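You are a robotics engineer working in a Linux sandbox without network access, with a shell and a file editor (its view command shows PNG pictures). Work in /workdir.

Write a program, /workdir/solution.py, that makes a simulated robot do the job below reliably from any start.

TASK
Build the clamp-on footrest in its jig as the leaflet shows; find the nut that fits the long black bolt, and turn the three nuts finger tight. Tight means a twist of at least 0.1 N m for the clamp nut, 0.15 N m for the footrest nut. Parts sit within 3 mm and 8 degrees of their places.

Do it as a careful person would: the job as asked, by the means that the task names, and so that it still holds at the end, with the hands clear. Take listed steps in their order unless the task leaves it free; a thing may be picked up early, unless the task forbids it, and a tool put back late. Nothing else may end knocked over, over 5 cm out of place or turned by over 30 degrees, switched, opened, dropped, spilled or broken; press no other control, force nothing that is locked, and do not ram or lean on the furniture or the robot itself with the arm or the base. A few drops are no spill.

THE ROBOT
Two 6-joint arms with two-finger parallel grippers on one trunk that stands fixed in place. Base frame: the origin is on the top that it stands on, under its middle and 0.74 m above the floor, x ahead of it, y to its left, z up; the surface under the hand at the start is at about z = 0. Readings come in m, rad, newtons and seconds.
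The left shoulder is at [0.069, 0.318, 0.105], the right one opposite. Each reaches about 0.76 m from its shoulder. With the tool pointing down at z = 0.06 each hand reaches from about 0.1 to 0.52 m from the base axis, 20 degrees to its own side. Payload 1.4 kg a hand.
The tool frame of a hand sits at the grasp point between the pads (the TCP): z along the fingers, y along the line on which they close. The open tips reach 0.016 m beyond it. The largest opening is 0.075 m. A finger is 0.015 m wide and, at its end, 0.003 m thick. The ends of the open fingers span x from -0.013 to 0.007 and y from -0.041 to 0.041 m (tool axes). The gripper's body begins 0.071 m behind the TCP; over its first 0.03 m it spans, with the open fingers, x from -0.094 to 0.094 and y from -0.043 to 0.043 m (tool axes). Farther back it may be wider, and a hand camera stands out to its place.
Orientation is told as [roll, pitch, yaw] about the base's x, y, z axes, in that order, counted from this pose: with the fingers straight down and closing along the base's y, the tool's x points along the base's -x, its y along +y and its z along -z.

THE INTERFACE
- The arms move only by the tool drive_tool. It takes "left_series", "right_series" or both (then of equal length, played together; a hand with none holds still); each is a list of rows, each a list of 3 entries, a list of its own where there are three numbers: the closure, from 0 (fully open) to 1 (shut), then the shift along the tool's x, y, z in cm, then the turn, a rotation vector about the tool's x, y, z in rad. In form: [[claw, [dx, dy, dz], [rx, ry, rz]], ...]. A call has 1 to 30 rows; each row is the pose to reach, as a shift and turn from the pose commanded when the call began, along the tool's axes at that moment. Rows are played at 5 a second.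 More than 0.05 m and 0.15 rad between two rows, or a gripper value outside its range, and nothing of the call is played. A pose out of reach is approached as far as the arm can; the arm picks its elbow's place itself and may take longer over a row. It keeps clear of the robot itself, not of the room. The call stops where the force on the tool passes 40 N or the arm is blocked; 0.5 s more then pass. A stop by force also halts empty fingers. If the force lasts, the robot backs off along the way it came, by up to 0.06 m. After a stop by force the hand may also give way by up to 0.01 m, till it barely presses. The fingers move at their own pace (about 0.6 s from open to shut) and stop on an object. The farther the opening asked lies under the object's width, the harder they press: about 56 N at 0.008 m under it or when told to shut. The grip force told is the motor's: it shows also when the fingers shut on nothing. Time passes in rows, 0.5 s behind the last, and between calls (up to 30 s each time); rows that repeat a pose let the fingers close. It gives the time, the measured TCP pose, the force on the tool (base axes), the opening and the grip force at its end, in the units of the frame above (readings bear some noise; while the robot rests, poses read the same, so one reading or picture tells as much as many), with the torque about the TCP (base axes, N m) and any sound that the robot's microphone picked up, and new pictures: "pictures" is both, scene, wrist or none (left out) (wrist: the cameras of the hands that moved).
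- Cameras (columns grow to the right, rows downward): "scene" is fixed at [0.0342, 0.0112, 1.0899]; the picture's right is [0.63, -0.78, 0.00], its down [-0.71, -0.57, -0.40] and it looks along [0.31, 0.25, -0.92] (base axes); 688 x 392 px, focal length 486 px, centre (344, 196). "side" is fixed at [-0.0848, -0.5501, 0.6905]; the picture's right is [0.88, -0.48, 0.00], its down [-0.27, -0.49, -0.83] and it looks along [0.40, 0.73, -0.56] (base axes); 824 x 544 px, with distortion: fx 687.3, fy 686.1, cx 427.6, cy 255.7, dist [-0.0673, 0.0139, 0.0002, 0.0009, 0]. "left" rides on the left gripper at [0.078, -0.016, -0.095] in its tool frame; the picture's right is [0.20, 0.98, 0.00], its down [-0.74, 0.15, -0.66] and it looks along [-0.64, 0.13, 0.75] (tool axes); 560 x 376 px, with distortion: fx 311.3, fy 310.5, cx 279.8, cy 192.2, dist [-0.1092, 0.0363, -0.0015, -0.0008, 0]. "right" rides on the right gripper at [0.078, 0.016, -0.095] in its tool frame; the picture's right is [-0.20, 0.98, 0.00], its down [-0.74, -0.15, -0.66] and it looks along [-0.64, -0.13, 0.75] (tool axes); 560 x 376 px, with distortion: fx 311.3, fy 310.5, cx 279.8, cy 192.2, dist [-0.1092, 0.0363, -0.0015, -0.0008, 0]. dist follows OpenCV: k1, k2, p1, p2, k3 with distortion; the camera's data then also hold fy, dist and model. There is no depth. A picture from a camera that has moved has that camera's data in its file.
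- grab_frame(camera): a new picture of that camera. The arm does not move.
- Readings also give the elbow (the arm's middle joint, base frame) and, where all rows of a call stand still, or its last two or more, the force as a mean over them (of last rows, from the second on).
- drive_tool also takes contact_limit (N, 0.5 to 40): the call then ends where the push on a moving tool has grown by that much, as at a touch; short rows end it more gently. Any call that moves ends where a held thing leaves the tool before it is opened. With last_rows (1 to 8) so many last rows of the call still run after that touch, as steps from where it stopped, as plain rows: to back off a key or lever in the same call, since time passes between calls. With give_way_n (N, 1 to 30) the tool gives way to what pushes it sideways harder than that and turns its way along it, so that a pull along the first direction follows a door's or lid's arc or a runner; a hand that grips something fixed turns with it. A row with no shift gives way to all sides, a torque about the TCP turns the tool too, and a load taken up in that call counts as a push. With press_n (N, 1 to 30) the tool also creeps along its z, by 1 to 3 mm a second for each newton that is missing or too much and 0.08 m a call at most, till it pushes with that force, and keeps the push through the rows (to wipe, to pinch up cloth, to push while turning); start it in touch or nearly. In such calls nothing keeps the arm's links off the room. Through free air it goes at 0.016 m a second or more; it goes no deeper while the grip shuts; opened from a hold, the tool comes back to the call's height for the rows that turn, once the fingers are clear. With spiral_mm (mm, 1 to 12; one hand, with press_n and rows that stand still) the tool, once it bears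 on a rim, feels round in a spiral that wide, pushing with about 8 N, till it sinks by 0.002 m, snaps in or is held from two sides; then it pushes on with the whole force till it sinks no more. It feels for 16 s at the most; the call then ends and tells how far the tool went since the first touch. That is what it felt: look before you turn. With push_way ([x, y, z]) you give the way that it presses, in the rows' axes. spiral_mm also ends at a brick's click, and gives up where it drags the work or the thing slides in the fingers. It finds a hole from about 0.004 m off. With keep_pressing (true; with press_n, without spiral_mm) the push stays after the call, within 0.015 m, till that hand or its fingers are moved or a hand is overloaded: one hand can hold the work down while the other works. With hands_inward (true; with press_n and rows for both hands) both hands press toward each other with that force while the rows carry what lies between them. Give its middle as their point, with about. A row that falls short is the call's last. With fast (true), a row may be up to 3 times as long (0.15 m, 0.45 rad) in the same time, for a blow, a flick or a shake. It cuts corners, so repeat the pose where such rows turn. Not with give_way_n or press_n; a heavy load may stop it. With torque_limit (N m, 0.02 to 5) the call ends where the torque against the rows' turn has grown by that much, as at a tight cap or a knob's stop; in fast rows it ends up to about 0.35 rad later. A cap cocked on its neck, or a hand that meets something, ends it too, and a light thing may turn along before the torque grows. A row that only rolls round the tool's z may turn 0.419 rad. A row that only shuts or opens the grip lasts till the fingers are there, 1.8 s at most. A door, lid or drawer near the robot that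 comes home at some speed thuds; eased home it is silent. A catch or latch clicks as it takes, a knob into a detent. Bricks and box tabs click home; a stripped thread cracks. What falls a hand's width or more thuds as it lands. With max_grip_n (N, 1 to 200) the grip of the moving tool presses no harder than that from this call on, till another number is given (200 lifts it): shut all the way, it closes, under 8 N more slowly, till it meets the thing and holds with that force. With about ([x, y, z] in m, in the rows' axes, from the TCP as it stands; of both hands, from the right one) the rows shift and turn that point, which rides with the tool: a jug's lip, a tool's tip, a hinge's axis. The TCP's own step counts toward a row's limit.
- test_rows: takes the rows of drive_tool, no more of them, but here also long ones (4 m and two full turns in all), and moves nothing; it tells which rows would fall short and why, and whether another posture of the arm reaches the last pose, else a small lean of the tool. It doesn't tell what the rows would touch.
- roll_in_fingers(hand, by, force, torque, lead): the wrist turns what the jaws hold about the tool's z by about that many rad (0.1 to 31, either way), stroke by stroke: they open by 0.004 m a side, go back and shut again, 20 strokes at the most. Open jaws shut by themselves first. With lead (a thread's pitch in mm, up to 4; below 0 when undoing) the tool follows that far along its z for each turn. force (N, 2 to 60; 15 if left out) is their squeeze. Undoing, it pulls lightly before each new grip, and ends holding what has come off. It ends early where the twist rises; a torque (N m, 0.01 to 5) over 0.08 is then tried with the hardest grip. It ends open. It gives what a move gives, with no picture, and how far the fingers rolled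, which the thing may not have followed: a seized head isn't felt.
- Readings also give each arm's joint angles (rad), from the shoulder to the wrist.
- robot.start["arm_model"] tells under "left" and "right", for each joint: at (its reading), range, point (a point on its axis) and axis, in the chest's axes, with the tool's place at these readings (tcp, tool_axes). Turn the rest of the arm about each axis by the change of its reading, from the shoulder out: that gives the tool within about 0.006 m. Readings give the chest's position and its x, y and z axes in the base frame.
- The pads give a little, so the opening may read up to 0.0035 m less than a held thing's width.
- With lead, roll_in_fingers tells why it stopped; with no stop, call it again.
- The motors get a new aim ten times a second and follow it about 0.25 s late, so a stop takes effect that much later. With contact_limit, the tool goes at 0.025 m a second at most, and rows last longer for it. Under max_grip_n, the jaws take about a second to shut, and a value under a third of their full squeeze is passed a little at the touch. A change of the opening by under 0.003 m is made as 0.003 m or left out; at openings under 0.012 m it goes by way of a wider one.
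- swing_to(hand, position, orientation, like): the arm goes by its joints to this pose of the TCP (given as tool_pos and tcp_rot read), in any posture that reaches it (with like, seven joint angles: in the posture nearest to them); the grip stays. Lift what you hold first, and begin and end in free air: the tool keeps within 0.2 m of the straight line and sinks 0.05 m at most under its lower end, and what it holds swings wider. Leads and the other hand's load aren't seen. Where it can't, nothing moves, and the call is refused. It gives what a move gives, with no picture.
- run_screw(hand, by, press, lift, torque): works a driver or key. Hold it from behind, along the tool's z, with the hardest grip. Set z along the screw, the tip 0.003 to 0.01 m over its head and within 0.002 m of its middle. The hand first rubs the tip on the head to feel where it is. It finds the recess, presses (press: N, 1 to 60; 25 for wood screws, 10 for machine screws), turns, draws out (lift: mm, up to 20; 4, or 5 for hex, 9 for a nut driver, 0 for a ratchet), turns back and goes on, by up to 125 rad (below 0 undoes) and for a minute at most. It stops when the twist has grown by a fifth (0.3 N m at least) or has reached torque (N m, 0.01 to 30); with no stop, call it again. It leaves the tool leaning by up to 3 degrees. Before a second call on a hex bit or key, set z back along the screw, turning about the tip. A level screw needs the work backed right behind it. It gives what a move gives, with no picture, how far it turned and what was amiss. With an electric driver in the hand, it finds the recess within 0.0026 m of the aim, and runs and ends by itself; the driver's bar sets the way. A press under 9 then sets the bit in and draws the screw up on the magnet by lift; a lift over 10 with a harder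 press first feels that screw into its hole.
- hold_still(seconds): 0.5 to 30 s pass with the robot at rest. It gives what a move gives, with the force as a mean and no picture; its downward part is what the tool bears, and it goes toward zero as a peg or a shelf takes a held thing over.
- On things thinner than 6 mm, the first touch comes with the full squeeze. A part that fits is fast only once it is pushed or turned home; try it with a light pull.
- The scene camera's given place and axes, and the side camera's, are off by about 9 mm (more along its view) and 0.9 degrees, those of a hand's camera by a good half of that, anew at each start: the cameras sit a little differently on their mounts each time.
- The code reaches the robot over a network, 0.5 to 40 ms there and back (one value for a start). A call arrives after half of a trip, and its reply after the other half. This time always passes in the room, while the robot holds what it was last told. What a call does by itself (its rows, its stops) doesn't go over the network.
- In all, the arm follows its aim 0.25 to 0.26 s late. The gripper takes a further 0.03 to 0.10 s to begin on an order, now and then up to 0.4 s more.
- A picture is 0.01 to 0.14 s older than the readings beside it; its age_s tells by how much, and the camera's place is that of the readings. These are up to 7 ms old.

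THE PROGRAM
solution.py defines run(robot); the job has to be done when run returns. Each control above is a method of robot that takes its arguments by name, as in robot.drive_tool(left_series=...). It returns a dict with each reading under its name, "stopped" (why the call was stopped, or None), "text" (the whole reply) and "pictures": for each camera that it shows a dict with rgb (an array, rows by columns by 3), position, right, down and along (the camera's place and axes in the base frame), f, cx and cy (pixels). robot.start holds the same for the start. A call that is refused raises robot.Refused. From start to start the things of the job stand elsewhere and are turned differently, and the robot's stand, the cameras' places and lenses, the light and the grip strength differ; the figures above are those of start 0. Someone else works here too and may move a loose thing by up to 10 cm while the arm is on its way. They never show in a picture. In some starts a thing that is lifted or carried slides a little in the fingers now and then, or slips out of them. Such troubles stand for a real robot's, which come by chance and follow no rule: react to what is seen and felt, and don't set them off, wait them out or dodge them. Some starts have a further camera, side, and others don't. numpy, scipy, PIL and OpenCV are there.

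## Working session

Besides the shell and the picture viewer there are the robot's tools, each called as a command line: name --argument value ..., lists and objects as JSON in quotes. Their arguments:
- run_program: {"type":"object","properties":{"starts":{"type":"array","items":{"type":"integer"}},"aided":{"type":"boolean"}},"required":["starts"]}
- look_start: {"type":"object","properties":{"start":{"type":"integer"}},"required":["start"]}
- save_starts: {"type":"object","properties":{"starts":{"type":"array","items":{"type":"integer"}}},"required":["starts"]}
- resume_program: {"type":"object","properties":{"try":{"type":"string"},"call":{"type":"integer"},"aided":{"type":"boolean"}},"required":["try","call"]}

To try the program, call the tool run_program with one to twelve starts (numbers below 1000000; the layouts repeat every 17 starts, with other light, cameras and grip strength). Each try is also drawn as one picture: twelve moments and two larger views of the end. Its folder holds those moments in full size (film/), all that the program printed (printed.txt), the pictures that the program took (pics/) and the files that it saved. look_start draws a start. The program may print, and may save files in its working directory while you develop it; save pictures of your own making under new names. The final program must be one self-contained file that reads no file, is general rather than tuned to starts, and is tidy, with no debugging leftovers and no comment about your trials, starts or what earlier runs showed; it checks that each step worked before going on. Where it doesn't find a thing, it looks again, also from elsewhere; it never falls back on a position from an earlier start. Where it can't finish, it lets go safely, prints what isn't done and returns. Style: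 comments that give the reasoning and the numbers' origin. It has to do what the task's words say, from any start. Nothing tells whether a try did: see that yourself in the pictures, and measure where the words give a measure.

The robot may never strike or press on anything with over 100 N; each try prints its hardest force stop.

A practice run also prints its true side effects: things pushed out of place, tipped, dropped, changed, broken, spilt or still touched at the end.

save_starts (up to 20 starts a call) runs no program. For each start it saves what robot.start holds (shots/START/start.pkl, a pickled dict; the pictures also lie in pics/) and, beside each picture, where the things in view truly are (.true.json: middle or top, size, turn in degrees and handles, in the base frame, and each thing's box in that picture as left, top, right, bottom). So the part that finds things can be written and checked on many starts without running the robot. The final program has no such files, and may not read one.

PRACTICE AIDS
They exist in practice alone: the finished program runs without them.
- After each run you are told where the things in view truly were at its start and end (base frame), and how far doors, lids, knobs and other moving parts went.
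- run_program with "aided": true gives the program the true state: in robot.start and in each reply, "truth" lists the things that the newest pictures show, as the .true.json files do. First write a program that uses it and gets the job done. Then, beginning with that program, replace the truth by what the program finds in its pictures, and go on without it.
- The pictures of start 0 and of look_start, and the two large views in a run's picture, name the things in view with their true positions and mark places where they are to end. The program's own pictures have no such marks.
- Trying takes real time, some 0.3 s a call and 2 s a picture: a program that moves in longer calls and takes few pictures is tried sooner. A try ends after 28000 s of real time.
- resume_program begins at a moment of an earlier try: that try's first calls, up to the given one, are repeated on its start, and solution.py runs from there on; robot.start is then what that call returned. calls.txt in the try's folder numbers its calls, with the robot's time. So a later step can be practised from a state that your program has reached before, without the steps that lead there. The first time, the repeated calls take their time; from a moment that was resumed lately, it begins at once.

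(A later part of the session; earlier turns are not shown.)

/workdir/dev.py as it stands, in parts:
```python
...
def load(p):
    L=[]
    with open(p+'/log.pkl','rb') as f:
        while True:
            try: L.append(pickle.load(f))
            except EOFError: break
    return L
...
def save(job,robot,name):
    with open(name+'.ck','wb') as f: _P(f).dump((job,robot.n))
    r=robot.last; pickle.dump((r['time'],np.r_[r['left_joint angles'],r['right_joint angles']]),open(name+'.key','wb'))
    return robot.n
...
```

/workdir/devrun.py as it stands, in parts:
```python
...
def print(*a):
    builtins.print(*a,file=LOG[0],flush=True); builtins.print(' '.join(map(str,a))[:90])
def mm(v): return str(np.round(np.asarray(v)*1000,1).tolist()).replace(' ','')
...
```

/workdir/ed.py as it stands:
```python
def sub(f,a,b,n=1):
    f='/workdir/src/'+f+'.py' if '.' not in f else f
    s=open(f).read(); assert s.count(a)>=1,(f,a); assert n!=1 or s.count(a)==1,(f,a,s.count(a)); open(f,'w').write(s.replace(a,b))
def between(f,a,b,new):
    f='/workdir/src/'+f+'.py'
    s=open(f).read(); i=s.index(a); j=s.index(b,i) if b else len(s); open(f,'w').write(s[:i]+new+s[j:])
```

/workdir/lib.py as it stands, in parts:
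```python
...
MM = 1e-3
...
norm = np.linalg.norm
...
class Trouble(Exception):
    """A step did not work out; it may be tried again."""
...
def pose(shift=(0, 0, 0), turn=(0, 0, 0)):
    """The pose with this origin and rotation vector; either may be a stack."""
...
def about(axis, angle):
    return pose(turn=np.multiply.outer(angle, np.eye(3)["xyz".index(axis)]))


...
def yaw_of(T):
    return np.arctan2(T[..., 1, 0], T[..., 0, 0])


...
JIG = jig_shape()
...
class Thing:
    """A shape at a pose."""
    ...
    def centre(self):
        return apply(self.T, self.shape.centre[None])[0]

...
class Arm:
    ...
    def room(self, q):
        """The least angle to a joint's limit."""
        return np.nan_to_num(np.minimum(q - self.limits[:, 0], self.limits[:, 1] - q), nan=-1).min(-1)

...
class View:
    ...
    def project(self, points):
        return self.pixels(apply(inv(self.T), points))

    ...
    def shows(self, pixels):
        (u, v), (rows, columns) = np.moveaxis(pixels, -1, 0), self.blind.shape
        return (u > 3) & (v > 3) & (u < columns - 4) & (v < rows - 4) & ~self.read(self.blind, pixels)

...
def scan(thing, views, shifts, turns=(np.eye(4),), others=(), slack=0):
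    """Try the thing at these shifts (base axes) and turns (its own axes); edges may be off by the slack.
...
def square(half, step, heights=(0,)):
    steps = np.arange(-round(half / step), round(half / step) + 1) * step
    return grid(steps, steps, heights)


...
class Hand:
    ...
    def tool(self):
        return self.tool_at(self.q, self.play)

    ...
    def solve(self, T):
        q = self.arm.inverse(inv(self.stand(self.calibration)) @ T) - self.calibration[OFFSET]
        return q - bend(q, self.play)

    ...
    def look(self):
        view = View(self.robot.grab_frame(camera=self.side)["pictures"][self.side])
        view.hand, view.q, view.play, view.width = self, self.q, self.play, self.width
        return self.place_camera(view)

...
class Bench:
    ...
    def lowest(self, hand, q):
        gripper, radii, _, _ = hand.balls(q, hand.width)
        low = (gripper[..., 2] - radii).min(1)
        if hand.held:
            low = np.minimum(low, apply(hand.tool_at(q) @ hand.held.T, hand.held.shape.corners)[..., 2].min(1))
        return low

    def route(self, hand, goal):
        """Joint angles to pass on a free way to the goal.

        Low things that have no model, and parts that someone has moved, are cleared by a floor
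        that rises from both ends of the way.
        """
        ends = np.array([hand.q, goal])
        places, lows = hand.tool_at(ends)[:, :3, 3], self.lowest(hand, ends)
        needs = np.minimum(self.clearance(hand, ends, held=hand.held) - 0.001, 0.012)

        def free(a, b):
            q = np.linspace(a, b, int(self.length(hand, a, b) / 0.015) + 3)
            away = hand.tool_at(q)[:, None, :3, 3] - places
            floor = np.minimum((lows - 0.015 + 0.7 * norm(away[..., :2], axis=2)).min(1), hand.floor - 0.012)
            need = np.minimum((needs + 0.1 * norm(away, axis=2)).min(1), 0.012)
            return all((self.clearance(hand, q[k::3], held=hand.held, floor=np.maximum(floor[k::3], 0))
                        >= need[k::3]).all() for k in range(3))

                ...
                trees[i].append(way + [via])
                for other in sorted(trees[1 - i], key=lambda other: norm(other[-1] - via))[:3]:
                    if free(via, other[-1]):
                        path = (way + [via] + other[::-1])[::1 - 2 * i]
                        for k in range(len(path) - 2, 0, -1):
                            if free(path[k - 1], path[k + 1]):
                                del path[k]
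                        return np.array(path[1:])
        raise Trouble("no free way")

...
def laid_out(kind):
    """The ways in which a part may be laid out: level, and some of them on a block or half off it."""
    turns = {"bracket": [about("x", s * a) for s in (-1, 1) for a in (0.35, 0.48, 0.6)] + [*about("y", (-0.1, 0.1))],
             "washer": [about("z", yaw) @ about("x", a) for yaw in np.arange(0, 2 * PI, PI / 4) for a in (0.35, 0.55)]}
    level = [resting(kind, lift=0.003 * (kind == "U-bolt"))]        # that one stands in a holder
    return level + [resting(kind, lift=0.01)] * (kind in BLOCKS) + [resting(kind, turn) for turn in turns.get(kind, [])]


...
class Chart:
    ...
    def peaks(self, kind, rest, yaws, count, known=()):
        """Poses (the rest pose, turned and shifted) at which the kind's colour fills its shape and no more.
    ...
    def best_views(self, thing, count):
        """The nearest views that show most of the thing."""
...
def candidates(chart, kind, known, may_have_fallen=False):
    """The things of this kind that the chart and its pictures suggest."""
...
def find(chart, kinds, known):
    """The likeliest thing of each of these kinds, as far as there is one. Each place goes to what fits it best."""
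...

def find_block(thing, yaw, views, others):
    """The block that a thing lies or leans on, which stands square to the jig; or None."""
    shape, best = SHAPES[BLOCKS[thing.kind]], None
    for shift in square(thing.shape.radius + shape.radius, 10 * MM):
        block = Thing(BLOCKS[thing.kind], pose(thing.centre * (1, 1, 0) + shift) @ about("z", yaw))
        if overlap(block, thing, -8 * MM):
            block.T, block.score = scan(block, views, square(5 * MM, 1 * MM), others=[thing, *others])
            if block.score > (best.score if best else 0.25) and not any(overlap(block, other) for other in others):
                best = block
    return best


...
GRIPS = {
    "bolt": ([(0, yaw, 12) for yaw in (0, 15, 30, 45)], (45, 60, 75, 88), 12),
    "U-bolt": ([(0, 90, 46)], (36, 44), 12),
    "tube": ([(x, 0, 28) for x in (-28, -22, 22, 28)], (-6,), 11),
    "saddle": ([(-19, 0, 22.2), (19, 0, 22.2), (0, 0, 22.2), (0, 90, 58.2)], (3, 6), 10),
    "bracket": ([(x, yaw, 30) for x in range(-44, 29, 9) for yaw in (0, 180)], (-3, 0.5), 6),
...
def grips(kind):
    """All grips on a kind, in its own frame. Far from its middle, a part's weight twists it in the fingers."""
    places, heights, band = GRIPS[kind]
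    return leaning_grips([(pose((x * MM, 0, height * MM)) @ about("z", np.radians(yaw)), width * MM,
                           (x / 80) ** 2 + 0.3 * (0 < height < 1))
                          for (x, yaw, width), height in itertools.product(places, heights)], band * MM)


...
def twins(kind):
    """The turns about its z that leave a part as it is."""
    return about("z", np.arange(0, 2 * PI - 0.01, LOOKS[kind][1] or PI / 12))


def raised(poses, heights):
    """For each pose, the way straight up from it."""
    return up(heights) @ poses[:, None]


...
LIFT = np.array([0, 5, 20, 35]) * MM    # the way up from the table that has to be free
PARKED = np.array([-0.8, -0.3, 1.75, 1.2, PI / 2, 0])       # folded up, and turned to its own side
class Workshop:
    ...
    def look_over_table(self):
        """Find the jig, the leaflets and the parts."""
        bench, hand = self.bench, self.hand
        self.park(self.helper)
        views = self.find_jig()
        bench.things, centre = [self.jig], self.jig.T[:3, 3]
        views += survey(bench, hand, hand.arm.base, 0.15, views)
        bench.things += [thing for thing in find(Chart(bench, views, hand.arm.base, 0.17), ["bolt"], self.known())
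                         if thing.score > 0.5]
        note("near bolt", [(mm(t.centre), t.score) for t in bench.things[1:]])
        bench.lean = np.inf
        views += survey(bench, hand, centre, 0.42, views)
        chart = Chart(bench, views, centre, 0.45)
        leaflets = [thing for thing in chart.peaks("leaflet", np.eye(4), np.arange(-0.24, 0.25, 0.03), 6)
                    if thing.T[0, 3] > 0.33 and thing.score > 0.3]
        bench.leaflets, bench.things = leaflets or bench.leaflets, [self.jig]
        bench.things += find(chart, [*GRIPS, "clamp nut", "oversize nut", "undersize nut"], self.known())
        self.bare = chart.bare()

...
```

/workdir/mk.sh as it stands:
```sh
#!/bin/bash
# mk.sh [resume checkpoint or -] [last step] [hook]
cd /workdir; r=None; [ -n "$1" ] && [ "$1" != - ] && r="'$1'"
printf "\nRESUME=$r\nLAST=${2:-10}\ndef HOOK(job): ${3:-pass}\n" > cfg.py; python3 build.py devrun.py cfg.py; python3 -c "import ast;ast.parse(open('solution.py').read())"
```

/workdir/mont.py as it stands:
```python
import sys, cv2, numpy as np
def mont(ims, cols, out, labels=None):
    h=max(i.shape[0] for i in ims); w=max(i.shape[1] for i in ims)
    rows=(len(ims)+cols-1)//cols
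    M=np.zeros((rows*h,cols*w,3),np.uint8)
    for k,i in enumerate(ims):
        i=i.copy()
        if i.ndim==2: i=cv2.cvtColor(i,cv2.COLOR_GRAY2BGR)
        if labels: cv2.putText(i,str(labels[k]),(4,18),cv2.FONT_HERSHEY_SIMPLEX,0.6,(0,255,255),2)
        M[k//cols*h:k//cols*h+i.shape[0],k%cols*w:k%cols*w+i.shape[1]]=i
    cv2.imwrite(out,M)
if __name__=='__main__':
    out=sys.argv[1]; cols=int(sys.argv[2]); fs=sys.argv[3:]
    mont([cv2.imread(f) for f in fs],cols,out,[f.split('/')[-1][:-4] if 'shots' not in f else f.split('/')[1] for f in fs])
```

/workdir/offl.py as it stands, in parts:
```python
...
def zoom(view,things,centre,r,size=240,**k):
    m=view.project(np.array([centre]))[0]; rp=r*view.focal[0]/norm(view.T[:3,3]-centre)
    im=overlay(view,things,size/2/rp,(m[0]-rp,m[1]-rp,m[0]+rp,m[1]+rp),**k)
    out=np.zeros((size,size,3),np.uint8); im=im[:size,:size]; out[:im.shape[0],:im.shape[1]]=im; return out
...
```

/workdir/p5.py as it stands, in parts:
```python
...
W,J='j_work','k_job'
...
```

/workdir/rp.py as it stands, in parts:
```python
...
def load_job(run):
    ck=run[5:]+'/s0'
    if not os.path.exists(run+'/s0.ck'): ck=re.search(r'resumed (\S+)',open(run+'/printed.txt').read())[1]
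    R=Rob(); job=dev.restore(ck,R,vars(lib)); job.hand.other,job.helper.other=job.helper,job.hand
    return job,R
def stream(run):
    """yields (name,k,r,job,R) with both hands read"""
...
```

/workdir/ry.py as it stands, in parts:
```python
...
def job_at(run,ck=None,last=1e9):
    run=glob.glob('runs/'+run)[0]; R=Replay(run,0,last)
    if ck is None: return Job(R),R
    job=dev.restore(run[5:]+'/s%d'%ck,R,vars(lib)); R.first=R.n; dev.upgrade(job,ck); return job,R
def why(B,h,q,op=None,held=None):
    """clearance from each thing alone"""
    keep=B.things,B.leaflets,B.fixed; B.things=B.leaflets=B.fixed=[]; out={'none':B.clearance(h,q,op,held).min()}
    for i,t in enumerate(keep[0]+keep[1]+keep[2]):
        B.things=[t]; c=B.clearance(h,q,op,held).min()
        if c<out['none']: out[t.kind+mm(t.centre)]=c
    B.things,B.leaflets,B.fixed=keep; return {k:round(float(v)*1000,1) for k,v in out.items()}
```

```bash
cd /workdir; cat rp.py t4.py t22.py; cat build.py; cat runs/023_start49/notes.txt | head -30
```

```text
# offline replay of the sights
from offl import *
import re,os
N={'clamp u-bolt':'U-bolt','long black footrest bolt':'bolt','crash bar tube':'tube','clamp saddle':'saddle','footrest bracket':'bracket','footrest rubber':'rubber','footrest washer':'washer','clamp nut':'clamp nut','footrest nut':'footrest nut'}
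class Rob:
    def __init__(s): s.pics={}; s.n=0; s.notes=[]
    def grab_frame(s,camera): return s.pics[camera]
    def note(s,tag,**k): s.notes.append(k)
lib.note=lambda *a,**k: None
lib.mm=lambda v: str(np.round(np.asarray(v)*1000,1).tolist()).replace(' ','')
def load_job(run):
    ck=run[5:]+'/s0'
    if not os.path.exists(run+'/s0.ck'): ck=re.search(r'resumed (\S+)',open(run+'/printed.txt').read())[1]
    R=Rob(); job=dev.restore(ck,R,vars(lib)); job.hand.other,job.helper.other=job.helper,job.hand
    return job,R
def stream(run):
    """yields (name,k,r,job,R) with both hands read"""
    job,R=load_job(run); f=open(run+'/log.pkl','rb')
    while True:
        try: n,k,r=pickle.load(f)
        except EOFError: return
        if 'left_joint angles' in r:
            for h in job.hands: h.read(r)
        if n=='grab_frame': R.pics[k['camera']]=r; R.last=r
        yield n,k,r,job,R
def true_of(run,job,r,kind,near):
    J=truth(int(run.split('start')[1]))[1]; G=job.jig.T@inv(pose(J))
    tr=[(apply(G,np.array([t['centre']]))[0],t) for t in r.get('truth',[]) if N.get(t['name'])==kind]
    return min(tr,key=lambda p:norm(p[0]-near)) if tr else (np.full(3,np.nan),{'tilt':-1})
def replay(run,kinds=None):
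    """runs Job.sight anew on each logged sight; yields (kind,first,old pose,new note,truth)"""
    first=True
    for n,k,r,job,R in stream(run):
        if n=='note:over': first=True
        if n=='note:sight2' and (not kinds or k['part'][0] in kinds):
            kind=k['part'][0]; h=job.hand
            if first:
                h.held=Thing(kind,k['before']); h.held_width=h.width; h.error=job.helper.error=np.eye(4)
                if kind=='rubber': h.held.shape=rubber_shape(h.width/MM,range(9,64,9))
            th=[Thing(a,T) for a,T in k['things'] if a!='jig']; job.seated=th
            job.sight(th[-1] if k['onto'] else None,k.get('touching',False)); new=R.notes[-1]
            yield kind,first,k,new,true_of(run,job,R.last,kind,Thing(kind,k['part'][1]).centre),job,R
            first=False
if __name__=='__main__':
    for run in sorted(glob.glob('runs/'+sys.argv[1]+'*')):
        line=''; E=[]
        for kind,first,k,new,(c,t),job,R in replay(run,sys.argv[2:]):
            if first: print(line[:200]) if line else 0; line=run[-2:]+' %-5s'%kind[:5]
            T=new['part'][1]; e=(Thing(kind,T).centre-c)*1000; E.append([*e,np.degrees(tilt_of(T))-t['tilt']])
            line+=' %.0f,%.0f,%.0f/%.0f'%(*(np.round(e)+0.),round(E[-1][3])+0.)
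        print(line[:200]); print('mean',np.nanmean(E,0),'std',np.nanstd(E,0))
def draw2(k,R,rad=.06,size=300,off=(0,0,0)):
    out=[]; part=Thing(*k['part']); oth=[Thing(a,T,JIG if a=='jig' else None) for a,T in k['things']]
    for side,C in zip(('left','right'),k['cameras']):
        out.append(draw_sight(dict(k,camera=C,view=C),R.pics[side],rad,size,part.centre-part.T[:3,3]+off))
    return out
from offl import *
import pickle
def start(l): return pickle.load(open(f'shots/{l}/start.pkl','rb'))
lib.Hand.allowed=lambda s,q: s.own_gap(q).min()>0.002
lib.views_from=lambda b,h,q: q
for l in eval(sys.argv[1]):
    R=Fake(start(l)); R.next=R.start; job=Job(R); hs=job.hands; B=job.bench; h=hs[0]; hs[1].calibrated=True; hs[1].sample=hs[1].look(); hs[1].q=h.q=PARKED
    T,J=truth(l); jig=pose(J); TT=true_things('start%d'%l,jig); job.jig=Thing('jig',jig,JIG); t0=time.time()
    o=['L',np.ptp(jig_views(B,h,jig,10),axis=0).round(1)]; B.lean=9
    B.leaflets=[Thing('leaflet',pose((max(J[0]+.12,max(t.T[0,3] for t in TT)+.025),y,0))) for y in(-.21,.21,.63)]
    B.things=[job.jig,Thing('rest',jig@pose((-.12,-.002,0))@about('z',PI/2))]+TT
    o+=['R',np.ptp(jig_views(B,hs[1],jig,10),axis=0).round(1)]
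    for step in job.steps:
        k=step.kind; t=[t for t in TT if t.kind==k][0]; TT.remove(t)
        t.T[2,3]={'bracket':.0101,'tube':.014,'U-bolt':.003}.get(k,0)
        e=[raised(t.T@twins(k),LIFT),job.ways(step)]
        p=plan_grip(B,h,grips(k),e); nv=len(B.postures_to_see(h,t.centre,3)); t.rest=resting(k)
        if not p or nv<3: o.append('**%s v%d'%(k[:3],nv))
        B.things.remove(t); h.floor=.09; q0=h.q
        if p:
            seat=e[1][p[3][1],0]; h.held=Thing(k,inv(p[1])); h.width=p[2]; hover=step.stops[0][0]*MM+.012-seat[2,3]
            path=h.solve(up(np.r_[hover-.012,0,hover])@seat@p[1]); h.q=path[-1]
            q=B.posture_to_watch(hs[1],h,path); B.route(hs[1],q); c=(h.tool_at(path[0])@h.held.T@np.r_[h.held.shape.centre,1])[:3]
            a=(hs[1].tool_at(q)@hs[1].mount())[:3,3]-c; b=(h.tool_at(path[0])@h.mount())[:3,3]-c
            o.append('%s %.0f/%.0f'%(k[:2],norm(a)*100,np.degrees(np.arccos(a@b/norm(a)/norm(b))))); h.held=None; h.q=q0
        t.T=jig@step.seat; B.things.append(t)
    print(l,'%.0fs'%(time.time()-t0),*o)
from rp import *; mm=lib.mm; import time
lib.Hand.allowed=lambda s,q: s.own_gap(q).min()>0.002
lib.note=print
run='runs/022_start46'; V=[]
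for n,k,r,job,R in stream(run):
    if n=='grab_frame' and k['camera']=='left' and r['_n']>311:
        V.append(job.hand.look())
        if len(V)==3: break
R=Rob(); job=dev.restore('022_start46/s4',R,vars(lib)); dev.upgrade(job,4); B=job.bench; h=job.hand
t=job.loose('bracket')[0]; t.T,t.rest=pickle.load(open('v/br.pkl','rb')); t0=time.time()
b=find_block(t,PI/2,V,[job.jig]); print(b.score,mm((inv(job.jig.T)@b.T)[:3,3]),time.time()-t0); B.things.append(b)
job.take=lambda *a: print('take',a[3],a[4]); job.put_aside=lambda *a:0
print(job.bring(h,t,job.jig.T@job.steps[4].seat),time.time()-t0)
"""python3 build.py [extra files]: concatenates src/*.py (and dev files) into solution.py"""
import sys,glob
src=''.join(open(f).read() for f in sorted(glob.glob('/workdir/src/*.py')))
open('/workdir/lib.py','w').write(src)
open('/workdir/solution.py','w').write(src+''.join(open(f).read() for f in sys.argv[1:]))
calibrated 14 0.52
near bolt []
Trouble: no free way
Trouble: no free way
Trouble: no free way
Trouble: no free way
Trouble: no free way
FAILED bolt given up after 5 tries
Trouble: no free way
```

```bash
cd /workdir; cat offl.py; tail -22 runs/023_start47/notes.txt | cut -c1-220
```

```text
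# offline replay helpers
from lib import *
import lib,dev,json,pickle,glob,time,sys
from mont import mont
np.set_printoptions(precision=2,suppress=True,linewidth=200)
def truth(layout):
    seen={}
    for c in ['scene','side','left','right']:
        for t in json.load(open(f'/workdir/shots/{layout%17}/pics/000_{c}.true.json'))['things']: seen[(t['name'],tuple(t['centre']))]=t
    N={'clamp u-bolt':'U-bolt','long black footrest bolt':'bolt','crash bar tube':'tube','clamp saddle':'saddle','footrest bracket':'bracket','footrest rubber':'rubber','footrest washer':'washer','clamp nut':'clamp nut','footrest nut':'footrest nut'}
    out=[(N[t['name']],np.array(t['centre']),t['yaw'],t['tilt']) for t in seen.values() if t['name'] in N]
    u=[o[1] for o in out if o[0]=='U-bolt'][0]
    out+=[('oversize nut',np.array([u[0]+.08,u[1]-.28,.008]),-50,0),('undersize nut',np.array([u[0]+.08,u[1]-.34,.007]),-70,0)]
    return out,np.array([u[0]+.115,u[1]-.152,0])
class Fake:
    def __init__(s,start): s.start=start
    def grab_frame(s,camera): return s.next
def replay(run):
    """views of the survey runs, calibrated"""
    L=dev.load(run); R=Fake(L[0][2]); hs=[Hand(R,s) for s in('left','right')]; B=Bench(hs); h=hs[0]; V=[]; jig=None
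    for n,k,r in L[1:]:
        if 'left_joint angles' in r:
            for g in hs: g.read(r)
        if n=='grab_frame':
            R.next=r
            if k['camera']=='left': V.append(h.look())
            elif k['camera']=='scene': scene=View(r['pictures']['scene'])
        if n=='note:jigviews':
            jig,found=calibrate(h,V,k['G'],False)
            for v in V: v.T=h.tool_at(v.q,v.play)@h.mount()
    return B,h,V,jig,scene
def bgr(rgb,gam=0.7): return np.clip(255*(rgb[...,::-1]/255.)**gam,0,255).astype(np.uint8)
def overlay(view,things,sc=1,crop=None,col=(0,0,255),gam=0.7):
    im=cv2.resize(bgr(view.rgb,gam),None,fx=sc,fy=sc,interpolation=cv2.INTER_CUBIC); U=[]
    for t in things:
        _,uv,_=view.edges(t.shape,inv(view.T)@t.T); U.append(uv)
        for p in (uv+.5)*sc-.5: cv2.circle(im,(int(round(p[0]*8)),int(round(p[1]*8))),6,col,-1,cv2.LINE_AA,3)
    if crop: x0,y0,x1,y1=[int(v*sc) for v in crop]; im=im[max(y0,0):y1,max(x0,0):x1]
    return im
def zoom(view,things,centre,r,size=240,**k):
    m=view.project(np.array([centre]))[0]; rp=r*view.focal[0]/norm(view.T[:3,3]-centre)
    im=overlay(view,things,size/2/rp,(m[0]-rp,m[1]-rp,m[0]+rp,m[1]+rp),**k)
    out=np.zeros((size,size,3),np.uint8); im=im[:size,:size]; out[:im.shape[0],:im.shape[1]]=im; return out
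def fast(run):
    """like replay, with the stored calibration"""
    L=dev.load(run); R=Fake(L[0][2]); hs=[Hand(R,s) for s in('left','right')]; B=Bench(hs); h=hs[0]; V=[]
    h.calibration,jig=pickle.load(open(run+'/cal.pkl','rb')); h.calibrated=True
    for n,k,r in L[1:]:
        if 'left_joint angles' in r:
            for g in hs: g.read(r)
        if n=='grab_frame' and k['camera']=='left': R.next=r; V.append(h.look())
    return B,h,V,jig
def true_things(run,jig):
    T,J=truth(int(run.split('start')[1])); G=jig@inv(pose(J)); out=[]
    for k,c,yaw,tilt in T:
        sh=SHAPES[k]; P=G@pose(c)@about('z',np.radians(yaw+(90 if k=='tube' else 0)))@pose(-sh.centre); t=Thing(k,P); t.tilt=tilt; out.append(t)
    return out
RUNS=sorted(glob.glob('/workdir/runs/00[67]_start*'))
def sights(run):
    L=dev.load(run); out=[]
    for i,(n,k,r) in enumerate(L):
        if n=='grab_frame': last=r
        if n=='note:sight': out.append((k,last))
    return out
def draw_sight(k,r,rad=0.045,size=300,off=(0,0,0),raw=False):
    v=View(next(iter(r['pictures'].values()))); v.T=k['camera']
    part=Thing(k['part'][0],k['camera']@inv(k['view'])@k['part'][1]); oth=[Thing(a,T,JIG if a=='jig' else None) for a,T in k['things']]
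    c=part.T[:3,3]+off; m=v.project(c[None])[0]; rp=rad*v.focal[0]/norm(v.T[:3,3]-c); sc=size/2/rp
    im=cv2.resize(bgr(v.rgb),None,fx=sc,fy=sc,interpolation=cv2.INTER_CUBIC); al=[part]+oth
    for t in [] if raw else al:
        _,uv,_=v.edges(t.shape,inv(v.T)@t.T,[(o.shape,inv(v.T)@o.T) for o in al if o is not t])
        for p in (uv+.5)*sc-.5: cv2.circle(im,(int(round(p[0]*8)),int(round(p[1]*8))),6,(0,0,255) if t is part else (0,255,0),-1,cv2.LINE_AA,3)
    im=cv2.copyMakeBorder(im,size,size,size,size,cv2.BORDER_CONSTANT); x,y=((m-rp)*sc).astype(int)+size
    return im[max(y,0):y+size,max(x,0):x+size]

def save(ims,n=4,name='v/a.png'):
    ims=[cv2.resize(i,ims[0].shape[1::-1]) if i.size else 0*ims[0] for i in ims]; ims+=[0*ims[0]]*(-len(ims)%n)
    cv2.imwrite(name,np.vstack([np.hstack(ims[i:i+n]) for i in range(0,len(ims),n)]))
def scatter(sets,size=380,equal=False):
    A=np.vstack([s for s,c in sets]); lo,hi=A.min(0),A.max(0)
    if equal: hi=lo+(hi-lo).max()
    im=np.full((size,size,3),255,np.uint8)
    for S,c in sets:
        for p in (S-lo)/(hi-lo)*(size-20)+10: cv2.circle(im,(int(p[0]),size-int(p[1])),1,c,-1)
    cv2.putText(im,'x %.3g..%.3g y %.3g..%.3g'%(lo[0],hi[0],lo[1],hi[1]),(5,12),0,0.4,(0,0,0)); return im
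clamp nut plan 0.00 pitch -0.1 [-1.7,0.0,20.5]
 over 0.07 [5.0,4.5,0.0]
Trouble: the clamp nut has moved
 seated clamp nut 0.68 [-0.5,-0.3,6.3] tilt 0.00
inspect clamp nut 3 [0.02 0.02] puck [442.2,247.5,0.0] 0.0
seek clamp nut 0.14 4 [('[501.6,297.9,5.5]', 0.74), ('[398.2,292.7,5.5]', 0.39), ('[323.6,344.4,7.7]', 0.28)]
inspect clamp nut 3 [0.44 0.34] clamp nut [500.5,298.8,-0.0] 0.0
inspect clamp nut 3 [0.4  0.29] clamp nut [501.9,297.6,0.0] 0.0
Trouble: the clamp nut is out of reach
 seated clamp nut 0.75 [-0.6,-0.4,6.2] tilt 0.01
inspect clamp nut 3 [0.5  0.34] clamp nut [501.8,298.9,-0.0] 0.0
inspect clamp nut 3 [0.41 0.34] clamp nut [502.1,297.2,-0.0] 0.0
Trouble: the clamp nut is out of reach
 seated clamp nut 0.74 [-0.5,-0.3,6.2] tilt 0.00
inspect clamp nut 3 [0.47 0.33] clamp nut [501.9,299.4,0.0] 0.0
inspect clamp nut 3 [0.38 0.31] clamp nut [500.7,297.3,0.0] 0.0
Trouble: the clamp nut is out of reach
 seated clamp nut 0.72 [-0.5,-0.4,6.2] tilt 0.00
inspect clamp nut 3 [0.5  0.35] clamp nut [501.9,299.0,-0.0] 0.0
inspect clamp nut 3 [0.4  0.28] clamp nut [500.7,297.1,-0.0] 0.0
Trouble: the clamp nut is out of reach
FAILED clamp nut given up after 5 tries
```

```bash
cd /workdir; cat > t27.py <<'E'
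from ry import *
lib.note=lambda *a,**k:0
job,R=job_at('023_start47',6); B=job.bench; h=job.hand
print([(mm(t.T[:3,3]),round(float(yaw_of(t.T)),2),round(float(t.score),2)) for t in B.leaflets])
print([(t.kind,mm(t.centre)) for t in B.things])
t=Thing('clamp nut',pose((.5018,.2985,0))); B.things=[x for x in B.things if not(x.kind=='clamp nut' and x not in job.seated)]+[t]
T,w,c=grips('clamp nut'); W=raised(t.T@twins('clamp nut'),LIFT)
tools=W[:,None]@T[:,None]; q=h.solve(tools); room=h.arm.room(q).min(2)
for i in range(6):
  for j in range(0,len(T),3):
    if room[i,j]>.03: print(i,j,round(-1.2+.1*j,1),round(room[i,j],2),why(B,h,q[i,j],w[j]+.01))
E
python3 t27.py; grep -i leaflet runs/023_start47/*.txt | head -5; python3 - <<'E'
import json
for c in ['scene','side']:
  for t in json.load(open(f'/workdir/shots/13/pics/000_{c}.true.json'))['things']: print(t['name'],t['centre'],t.get('size'),t.get('yaw'))
E
```

```text
[('[503.6,431.4,0.0]', 0.0, 0.49), ('[536.1,683.9,0.0]', -0.24, 0.34)]
[('jig', '[347.4,432.6,27.0]'), ('rubber', '[434.1,555.0,36.0]'), ('washer', '[436.6,331.1,1.5]'), ('oversize nut', '[312.9,304.4,7.5]'), ('footrest nut', '[114.4,373.7,7.0]'), ('undersize nut', '[313.5,243.8,6.5]'), ('clamp nut', '[446.3,245.4,5.5]'), ('bolt', '[346.7,388.3,99.2]'), ('U-bolt', '[347.4,459.8,41.2]'), ('tube', '[347.3,459.7,33.4]'), ('saddle', '[347.3,459.6,48.7]'), ('rest', '[226.4,429.1,5.0]'), ('bracket', '[347.4,433.2,58.7]'), ('clamp nut', '[346.5,440.9,73.6]')]
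0 0 -1.2 0.5 {'none': -49.9}
0 3 -0.9 0.78 {'none': -8.9}
0 6 -0.6 1.14 {'none': 5.1, 'clamp nut[501.8,298.5,5.5]': 3.4, 'leaflet[600.1,431.4,132.5]': -0.1}
0 9 -0.3 0.64 {'none': 5.3, 'clamp nut[501.8,298.5,5.5]': 3.5, 'leaflet[600.1,431.4,132.5]': -10.2}
0 12 0.0 0.08 {'none': 5.5, 'clamp nut[501.8,298.5,5.5]': 3.7, 'leaflet[600.1,431.4,132.5]': -45.2}
1 0 -1.2 0.41 {'none': -49.9}
1 3 -0.9 0.71 {'none': -8.9}
1 6 -0.6 0.66 {'none': 5.2, 'clamp nut[501.8,298.5,5.5]': 3.4, 'leaflet[600.1,431.4,132.5]': -7.3}
1 9 -0.3 0.44 {'none': 5.3, 'clamp nut[501.8,298.5,5.5]': 3.5, 'leaflet[600.1,431.4,132.5]': -12.7}
1 12 0.0 0.19 {'none': 5.5, 'clamp nut[501.8,298.5,5.5]': 3.7, 'leaflet[600.1,431.4,132.5]': -36.3}
2 12 0.0 0.07 {'none': 5.4, 'clamp nut[501.8,298.5,5.5]': 3.6, 'leaflet[600.1,431.4,132.5]': -19.5}
2 15 0.3 0.16 {'none': 5.4, 'clamp nut[501.8,298.5,5.5]': 3.6, 'leaflet[600.1,431.4,132.5]': -9.1}
2 18 0.6 0.23 {'none': 5.4, 'clamp nut[501.8,298.5,5.5]': 3.6, 'leaflet[600.1,431.4,132.5]': -9.5}
2 21 0.9 0.22 {'none': -15.5}
2 24 1.2 0.09 {'none': -40.6}
4 12 0.0 0.04 {'none': 5.4, 'clamp nut[501.8,298.5,5.5]': 3.6, 'leaflet[600.1,431.4,132.5]': -8.8}
4 15 0.3 0.14 {'none': 5.2, 'clamp nut[501.8,298.5,5.5]': 3.4, 'leaflet[600.1,431.4,132.5]': -8.9}
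4 18 0.6 0.2 {'none': 5.2, 'clamp nut[501.8,298.5,5.5]': 3.4, 'leaflet[600.1,431.4,132.5]': -9.5}
4 21 0.9 0.19 {'none': -15.5}
4 24 1.2 0.06 {'none': -40.7}
5 0 -1.2 0.35 {'none': -49.8}
5 3 -0.9 0.66 {'none': -8.9, 'jig[347.4,432.6,27.0]': -18.0}
5 6 -0.6 0.66 {'none': 5.3, 'clamp nut[501.8,298.5,5.5]': 3.5, 'leaflet[600.1,431.4,132.5]': -7.2}
5 9 -0.3 0.44 {'none': 5.3, 'clamp nut[501.8,298.5,5.5]': 3.8, 'leaflet[600.1,431.4,132.5]': -12.9}
5 12 0.0 0.19 {'none': 5.4, 'clamp nut[501.8,298.5,5.5]': 3.6, 'leaflet[600.1,431.4,132.5]': -31.5}
clamp u-bolt [0.233, 0.585, 0.033] [0.046, 0.008, 0.061] -90.0
long black footrest bolt [0.102, 0.567, 0.053] [0.019, 0.022, 0.105] -113.0
crash bar tube [0.147, 0.463, 0.014] [0.028, 0.11, 0.028] 15.0
clamp saddle [0.301, 0.663, 0.007] [0.058, 0.022, 0.014] 79.0
footrest bracket [0.235, 0.422, 0.013] [0.121, 0.03, 0.006] -89.0
footrest rubber [0.436, 0.554, 0.036] [0.034, 0.034, 0.072] 122.0
footrest washer [0.438, 0.33, 0.002] [0.032, 0.032, 0.003] -117.0
clamp nut [0.418, 0.174, 0.006] [0.018, 0.018, 0.011] 45.0
clamp nut [0.447, 0.246, 0.006] [0.018, 0.018, 0.011] 163.0
footrest nut [0.116, 0.375, 0.007] [0.026, 0.026, 0.014] -175.0
leaflet [0.607, -0.155, 0.133] [0.42, 0.193, 0.265] -90.0
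friction plate [0.408, -0.535, 0.012] [0.103, 0.103, 0.003] -90.0
warning bulb [0.223, -0.108, 0.016] [0.012, 0.012, 0.024] -90.0
warning bulb [0.223, -0.066, 0.016] [0.012, 0.012, 0.024] -90.0
large bezel [0.343, 0.015, 0.007] [0.058, 0.058, 0.014] -90.0
speedometer [0.25, 0.01, 0.013] [0.055, 0.059, 0.026] -90.0
clamp u-bolt [0.233, 0.585, 0.033] [0.046, 0.008, 0.061] -90.0
long black footrest bolt [0.102, 0.567, 0.053] [0.019, 0.022, 0.105] -113.0
crash bar tube [0.147, 0.463, 0.014] [0.028, 0.11, 0.028] 15.0
clamp saddle [0.301, 0.663, 0.007] [0.058, 0.022, 0.014] 79.0
footrest bracket [0.235, 0.422, 0.013] [0.121, 0.03, 0.006] -89.0
footrest rubber [0.436, 0.554, 0.036] [0.034, 0.034, 0.072] 122.0
footrest washer [0.438, 0.33, 0.002] [0.032, 0.032, 0.003] -117.0
clamp nut [0.418, 0.174, 0.006] [0.018, 0.018, 0.011] 45.0
clamp nut [0.447, 0.246, 0.006] [0.018, 0.018, 0.011] 163.0
footrest nut [0.116, 0.375, 0.007] [0.026, 0.026, 0.014] -175.0
leaflet [0.607, -0.155, 0.133] [0.42, 0.193, 0.265] -90.0
friction plate [0.408, -0.535, 0.012] [0.103, 0.103, 0.003] -90.0
warning bulb [0.223, -0.108, 0.016] [0.012, 0.012, 0.024] -90.0
warning bulb [0.223, -0.066, 0.016] [0.012, 0.012, 0.024] -90.0
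large bezel [0.343, 0.015, 0.007] [0.058, 0.058, 0.014] -90.0
speedometer [0.25, 0.01, 0.013] [0.055, 0.059, 0.026] -90.0
```

```bash
cd /workdir; cat > t28.py <<'E'
from rp import *
V=[]
for n,k,r,job,R in stream('runs/023_start47'):
    if n=='grab_frame' and k['camera']=='left': V.append(job.hand.look()); V=V[-9:]; tr=r.get('truth')
L=job.bench.leaflets; t=Thing('clamp nut',pose((.5018,.2985,0)))
save([zoom(v,L+[t],t.centre,.09,300) for v in V[-3:]],3)
print([(x['name'],x['centre'],x['size'],x['yaw']) for x in tr if 'nut' in x['name'] or 'leaf' in x['name']])
E
python3 t28.py
```

```text
[('clamp nut', [0.347, 0.441, 0.074], [0.018, 0.018, 0.011], -45.0), ('clamp nut', [0.502, 0.298, 0.006], [0.018, 0.018, 0.011], 162.0), ('footrest nut', [0.116, 0.375, 0.007], [0.026, 0.026, 0.014], -175.0), ('leaflet', [0.617, 0.43, 0.133], [0.42, 0.193, 0.265], -89.0), ('oversize nut', [0.313, 0.305, 0.008], [0.03, 0.03, 0.015], -50.0), ('undersize nut', [0.313, 0.245, 0.007], [0.023, 0.023, 0.013], -70.0)]
```

View /workdir/v/a.png

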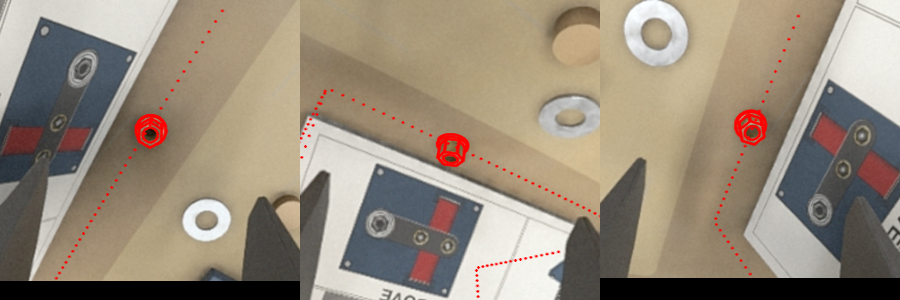

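```bash
cd /workdir; cat > t29.py <<'E'
from ry import *
for run in sorted(glob.glob('runs/02[23]*/s0.ck')):
    run=run[:-6]; job,R=load_job(run); tr={}
    f=open(run+'/log.pkl','rb')
    for i in range(200):
        n,k,r=pickle.load(f)
        for t in r.get('truth',[]):
            if t['name']=='leaflet': tr[tuple(t['centre'])]=t['yaw']
    o=[]
    for L in job.bench.leaflets:
        c=min(tr,key=lambda c:norm(np.array(c)-L.centre)); o.append('%s %.0f s%.2f'%(np.round((L.centre-c)[:2]*1000).astype(int),np.degrees(yaw_of(L.T))-tr[c]-90,L.score))
    print(run[-2:],sorted((c[:2],y) for c,y in tr.items()),*o)
E
python3 t29.py
```

```text
41 [((0.607, -0.155), -90.0), ((0.614, 0.468), -91.0)] [-12   4] -1 s0.46 [ 13 194] -13 s0.35
42 [((0.631, 0.122), -91.0)] [-15   0] -2 s0.49
43 [((0.605, 0.128), -93.0), ((0.607, -0.455), -90.0)] [-14  -1] -2 s0.51
44 [((0.517, 0.148), -92.0), ((0.557, -0.505), -90.0)] [-12  -4] -1 s0.46
45 [((0.619, 0.039), -94.0)] [-16  -8] -3 s0.50 [ -28 -147] 4 s0.37
46 [((0.607, -0.455), -90.0), ((0.617, 0.071), -93.0)] [-19 -11] -4 s0.50 [ -31 -182] 1 s0.34
47 [((0.607, -0.155), -90.0), ((0.617, 0.43), -89.0)] [-17   1] -1 s0.49 [ 13 231] -15 s0.34
48 [((0.607, -0.355), -90.0), ((0.613, 0.222), -93.0)] [-15  -3] -2 s0.49
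50 [((0.547, 0.14), -85.0)] [-14  -5] -3 s0.49
51 [((0.607, -0.205), -90.0), ((0.62, 0.304), -91.0)] [-16  -2] -2 s0.50 [ -25 -159] 1 s0.36
56 [((0.607, -0.355), -90.0), ((0.608, 0.154), -95.0)] [-17  -3] -2 s0.48 [ -24 -156] 7 s0.36
57 [((0.611, 0.172), -91.0)] [-13  -2] -1 s0.47 [  7 188] -11 s0.33
63 [((0.617, 0.071), -93.0)] [-19 -10] -4 s0.50 [ -31 -181] 1 s0.33
```

```bash
cd /workdir; cat > t29.py <<'E'
from ry import *
for run in sorted(glob.glob('runs/02[23]*/s0.ck')):
    run=run[:-6]; tr={}; V=[]
    for n,k,r,job,R in stream(run):
        for t in r.get('truth',[]):
            if t['name']=='leaflet': tr[tuple(t['centre'])]=t['yaw']
        if n=='grab_frame' and k['camera']=='left': V.append(job.hand.look())
        if n=='grab_frame' and k['camera']=='right': break
    L=job.bench.leaflets[0]; c=min(tr,key=lambda c:norm(np.array(c)-L.centre)); t0=time.time()
    def rep(): return '%s %.1f'%(np.round((L.centre-c)[:2]*1000).astype(int),np.degrees(yaw_of(L.T))-tr[c]-90)
    o=[rep()]
    L.T,s=scan(L,V,square(24*MM,2*MM)+(0.01,0,0),about('z',np.arange(-0.1,0.101,0.01)),[job.jig]); o+=[rep(),round(float(s),2)]
    print(run[-2:],len(V),*o,'%.0fs'%(time.time()-t0))
E
python3 t29.py
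```

```text
41 34 [-12   4] -0.7 [6 1] -0.1 0.69 2s
42 33 [-15   0] -2.4 [5 2] -0.1 0.69 2s
43 33 [-14  -1] -2.2 [ 4 -1] 0.1 0.69 2s
44 34 [-12  -4] -1.4 [ 2 -7] 0.3 0.62 2s
45 34 [-16  -8] -2.9 [ 0 -7] -0.6 0.66 2s
46 34 [-19 -11] -3.9 [ 1 -9] -1.6 0.69 2s
47 31 [-17   1] -1.0 [3 1] 0.1 0.68 2s
48 32 [-15  -3] -2.2 [ 3 -4] -0.4 0.66 2s
50 33 [-14  -5] -3.3 [2 0] 0.7 0.68 2s
51 34 [-16  -2] -2.4 [ 5 -1] -0.7 0.75 2s
56 33 [-17  -3] -1.9 [ 1 -2] -0.2 0.67 2s
57 32 [-13  -2] -0.7 [7 1] 1.0 0.64 2s
63 34 [-19 -10] -3.9 [-1 -7] -1.0 0.7 2s
```

```bash
cd /workdir; cat > e.py <<'E'
from ed import *
between('j_work','        leaflets = [thing for thing in chart.peaks("leaflet"','        bench.things += find(chart, [*GRIPS','        bench.leaflets, bench.things = find_leaflets(chart, self.jig) or bench.leaflets, [self.jig]\n')
sub('h_find','def find_block(','''def find_leaflets(chart, jig):
    """The leaflet behind the jig, and more of them assumed on both sides, where the chart does not reach."""
    found = chart.peaks("leaflet", np.eye(4), np.arange(-0.24, 0.25, 0.03), 3)
    for leaflet in found:       # by its colour it seems a centimetre or two too near; its edges tell better
        leaflet.T, leaflet.score = scan(leaflet, chart.views, square(24 * MM, 2 * MM) + (0.01, 0, 0),
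                                        about("z", np.arange(-0.1, 0.11, 0.01)), [jig])
    for best in sorted(found, key=lambda leaflet: -leaflet.score)[:1]:
        if best.score > 0.4:
            T = best.T @ pose((-5 * MM, 0, 0))
            return [Thing("leaflet", T)] + [Thing("leaflet", pose(T[:3, 3] + (0, y, 0))) for y in (-0.94, -0.52, 0.52)]
    return []


def find_block(''')
E
python3 e.py; ./mk.sh; cat > t30.py <<'E'
from ry import *
lib.note=print
job,R=job_at('023_start49'); B=job.bench; h=job.hand
try: job.look_over_table()
except End: pass
print(h.q,[(t.kind,mm(t.centre),round(float(t.score),2)) for t in B.things+B.leaflets])
pickle.dump((h.q,h.calibration,[(t.kind,t.T) for t in B.things]),open('v/49.pkl','wb'))
for w in np.arange(1.3,-.9,-.2):
    print(round(w,1),[why(B,h,np.r_[w,q2,1.75,1.2,1.57,0][None]) for q2 in(-.3,.2)])
E
python3 t30.py
```

```text
calibrated 14 0.52
near bolt []
[ 1.32  0.47  1.38  0.53  1.6  -1.99] [('jig', '[297.6,80.9,27.0]', 0.0), ('washer', '[332.2,-92.8,1.5]', 1.22), ('tube', '[40.6,115.8,14.0]', 1.09), ('bracket', '[185.3,71.4,13.0]', 1.0), ('footrest nut', '[59.3,-147.1,7.0]', 0.91), ('undersize nut', '[262.2,-106.7,6.5]', 0.88), ('oversize nut', '[260.7,-47.9,7.5]', 0.86), ('U-bolt', '[183.6,235.0,33.5]', 0.81), ('clamp nut', '[258.7,-178.3,5.5]', 0.73), ('clamp nut', '[81.4,2.8,5.5]', 0.73), ('bolt', '[115.9,251.5,52.5]', 0.66), ('saddle', '[-133.2,93.5,7.0]', 0.62), ('rubber', '[287.7,-250.4,36.0]', 0.39), ('leaflet', '[511.9,-42.7,132.5]', 0.0), ('leaflet', '[512.4,-992.3,132.5]', 0.0), ('leaflet', '[512.4,-572.3,132.5]', 0.0), ('leaflet', '[512.4,467.7,132.5]', 0.0)]
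1.3 [{'none': 20.0, 'bolt[115.9,251.5,52.5]': 18.3, 'pole[0.0,0.0,450.0]': 8.0}, {'none': 20.0, 'jig[297.6,80.9,27.0]': 20.0, 'tube[40.6,115.8,14.0]': 20.0, 'bracket[185.3,71.4,13.0]': 20.0, 'clamp nut[81.4,2.8,5.5]': 20.0, 'bolt[115.9,251.5,52.5]': 14.0, 'pole[0.0,0.0,450.0]': 8.0}]
1.1 [{'none': 20.0, 'bolt[115.9,251.5,52.5]': 15.8, 'pole[0.0,0.0,450.0]': 20.0}, {'none': 20.0, 'jig[297.6,80.9,27.0]': 20.0, 'tube[40.6,115.8,14.0]': 20.0, 'bracket[185.3,71.4,13.0]': 20.0, 'oversize nut[260.7,-47.9,7.5]': 20.0, 'clamp nut[81.4,2.8,5.5]': 20.0, 'bolt[115.9,251.5,52.5]': 9.9, 'pole[0.0,0.0,450.0]': 20.0}]
0.9 [{'none': 20.0, 'bolt[115.9,251.5,52.5]': 14.3}, {'none': 20.0, 'jig[297.6,80.9,27.0]': 20.0, 'bracket[185.3,71.4,13.0]': 20.0, 'U-bolt[183.6,235.0,33.5]': 20.0, 'bolt[115.9,251.5,52.5]': 7.1}]
0.7 [{'none': 20.0, 'bolt[115.9,251.5,52.5]': 13.7}, {'none': 20.0, 'jig[297.6,80.9,27.0]': 20.0, 'bracket[185.3,71.4,13.0]': 20.0, 'U-bolt[183.6,235.0,33.5]': 20.0, 'bolt[115.9,251.5,52.5]': 6.2}]
0.5 [{'none': 20.0, 'bolt[115.9,251.5,52.5]': 13.9}, {'none': 20.0, 'jig[297.6,80.9,27.0]': 20.0, 'bracket[185.3,71.4,13.0]': 20.0, 'U-bolt[183.6,235.0,33.5]': 20.0, 'bolt[115.9,251.5,52.5]': 6.4, 'leaflet[511.9,-42.7,132.5]': 20.0}]
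0.3 [{'none': 20.0, 'bolt[115.9,251.5,52.5]': 14.9}, {'none': 20.0, 'jig[297.6,80.9,27.0]': 20.0, 'U-bolt[183.6,235.0,33.5]': 20.0, 'bolt[115.9,251.5,52.5]': 8.7, 'leaflet[511.9,-42.7,132.5]': 20.0, 'leaflet[512.4,467.7,132.5]': 20.0}]
0.1 [{'none': 20.0, 'bolt[115.9,251.5,52.5]': 17.5}, {'none': 20.0, 'jig[297.6,80.9,27.0]': 20.0, 'U-bolt[183.6,235.0,33.5]': 20.0, 'bolt[115.9,251.5,52.5]': 12.3, 'leaflet[511.9,-42.7,132.5]': 20.0, 'leaflet[512.4,467.7,132.5]': 20.0}]
-0.1 [{'none': 20.0}, {'none': 20.0, 'bolt[115.9,251.5,52.5]': 16.7, 'leaflet[512.4,467.7,132.5]': 20.0}]
-0.3 [{'none': 20.0}, {'none': 20.0, 'leaflet[512.4,467.7,132.5]': 20.0}]
-0.5 [{'none': 20.0}, {'none': 20.0}]
-0.7 [{'none': 20.0}, {'none': 20.0}]
```

```bash
cd /workdir; cat > t31.py <<'E'
from ry import *
lib.note=print
job,R=job_at('023_start49'); B=job.bench; h=job.hand
h.q,h.calibration,TT=pickle.load(open('v/49.pkl','rb')); job.helper.q=PARKED
B.things=[Thing(k,T,JIG if k=='jig' else None) for k,T in TT]; B.leaflets=[Thing('leaflet',pose((.41,y,0))) for y in(-.56,-.04,.48)]; B.lean=9
print(why(B,h,h.q[None]),h.tool[:3,3],B.lowest(h,h.q[None]))
for q in np.linspace(h.q,[1.1,-.2,1.6,1.2,1.57,-1.5],8): print(q,why(B,h,q[None]),B.lowest(h,q[None]))
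t0=time.time()
try: print(B.route(h,PARKED))
except Trouble as t: print(t)
print(time.time()-t0)
E
python3 t31.py
```

```text
{'none': 20.0, 'bolt[115.9,251.5,52.5]': 8.8, 'rubber[287.7,-250.4,36.0]': 20.0} [ 0.24 -0.24  0.17] [0.14]
[ 1.32  0.47  1.38  0.53  1.6  -1.99] {'none': 20.0, 'bolt[115.9,251.5,52.5]': 8.8, 'rubber[287.7,-250.4,36.0]': 20.0} [0.14]
[ 1.29  0.37  1.41  0.62  1.59 -1.92] {'none': 20.0, 'bolt[115.9,251.5,52.5]': 9.9} [0.15]
[ 1.26  0.28  1.44  0.72  1.59 -1.85] {'none': 20.0, 'bolt[115.9,251.5,52.5]': 11.3} [0.17]
[ 1.23  0.18  1.47  0.82  1.59 -1.78] {'none': 20.0, 'bolt[115.9,251.5,52.5]': 12.8} [0.19]
[ 1.19  0.09  1.51  0.91  1.58 -1.71] {'none': 20.0, 'bolt[115.9,251.5,52.5]': 14.7} [0.2]
[ 1.16 -0.01  1.54  1.01  1.58 -1.64] {'none': 20.0, 'bolt[115.9,251.5,52.5]': 16.4} [0.21]
[ 1.13 -0.1   1.57  1.1   1.57 -1.57] {'none': 20.0, 'bolt[115.9,251.5,52.5]': 16.0} [0.22]
[ 1.1  -0.2   1.6   1.2   1.57 -1.5 ] {'none': 20.0, 'bolt[115.9,251.5,52.5]': 15.8} [0.23]
no free way
4.948181867599487
```

```bash
cd /workdir; cat > e.py <<'E'
from ed import *
sub('f_plan','''    def route(self, hand, goal):
        """Joint angles to pass on a free way to the goal.
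''','''    def route(self, hand, goal, margin=0.012):
        """Joint angles to pass on a way to the goal that is free by the margin, or failing that by a third of it.
''')
sub('f_plan','held=hand.held) - 0.001, 0.012)','held=hand.held) - 0.001, margin)')
sub('f_plan','(needs + 0.1 * norm(away, axis=2)).min(1), 0.012)','(needs + 8 * margin * norm(away, axis=2)).min(1), margin)')
sub('f_plan','''        raise Trouble("no free way")''','''        if margin > 0.005:
            return self.route(hand, goal, margin / 3)
        raise Trouble("no free way")''')
E
python3 e.py; ./mk.sh; python3 t31.py | tail -4; cat > t30.py <<'E'
from ry import *
lib.note=print
job,R=job_at(sys.argv[1]); B=job.bench; h=job.hand
def f(chart,kinds,known):
    pickle.dump((chart.shares,chart.corner),open('v/ch.pkl','wb'))
    P=chart.peaks('bolt',laid_out('bolt')[0],[0],10,known); print([(mm(t.centre),round(float(t.score),2),len(chart.best_views(t,4))) for t in P])
    print([(mm(t.centre),round(float(t.score),2)) for t in candidates(chart,'bolt',known)])
    t=Thing('bolt',pose((.116,.2515,0))); V=[v for v in chart.views if v.shows(v.project(t.centre[None]))[0]]
    print(len(V),len(chart.views)); save([zoom(v,[t],t.centre,.08,220) for v in V[-8:]])
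    raise End
lib.find=f
try: job.look_over_table()
except End: pass
E
python3 t30.py 023_start49
```

```text
[ 1.1  -0.2   1.6   1.2   1.57 -1.5 ] {'none': 20.0, 'bolt[115.9,251.5,52.5]': 15.8} [0.23]
[[ 0.01 -0.17  1.26  1.07  1.48 -0.73]
 [-0.8  -0.3   1.75  1.2   1.57  0.  ]]
5.29317831993103
calibrated 14 0.52
[('[118.6,253.6,52.5]', 0.58, 1), ('[106.1,313.6,52.5]', 0.25, 1), ('[188.6,256.2,52.5]', 0.23, 4), ('[186.1,413.6,52.5]', 0.2, 2), ('[188.6,216.2,52.5]', 0.18, 4), ('[148.6,286.2,52.5]', 0.14, 3), ('[-68.9,401.2,52.5]', 0.13, 0), ('[-71.4,308.6,52.5]', 0.11, 2), ('[-103.8,293.6,52.5]', 0.1, 1)]
[('[119.1,254.7,52.5]', 0.33), ('[103.1,314.6,52.5]', 0.04), ('[191.1,258.8,52.5]', 0.33), ('[193.9,414.4,52.5]', 0.24), ('[188.3,214.8,52.5]', 0.32), ('[148.6,283.8,52.5]', 0.24), ('[-68.9,401.2,52.5]', 0.0), ('[-66.4,301.6,52.5]', 0.13), ('[-94.1,292.8,52.5]', 0.11)]
2 19
```

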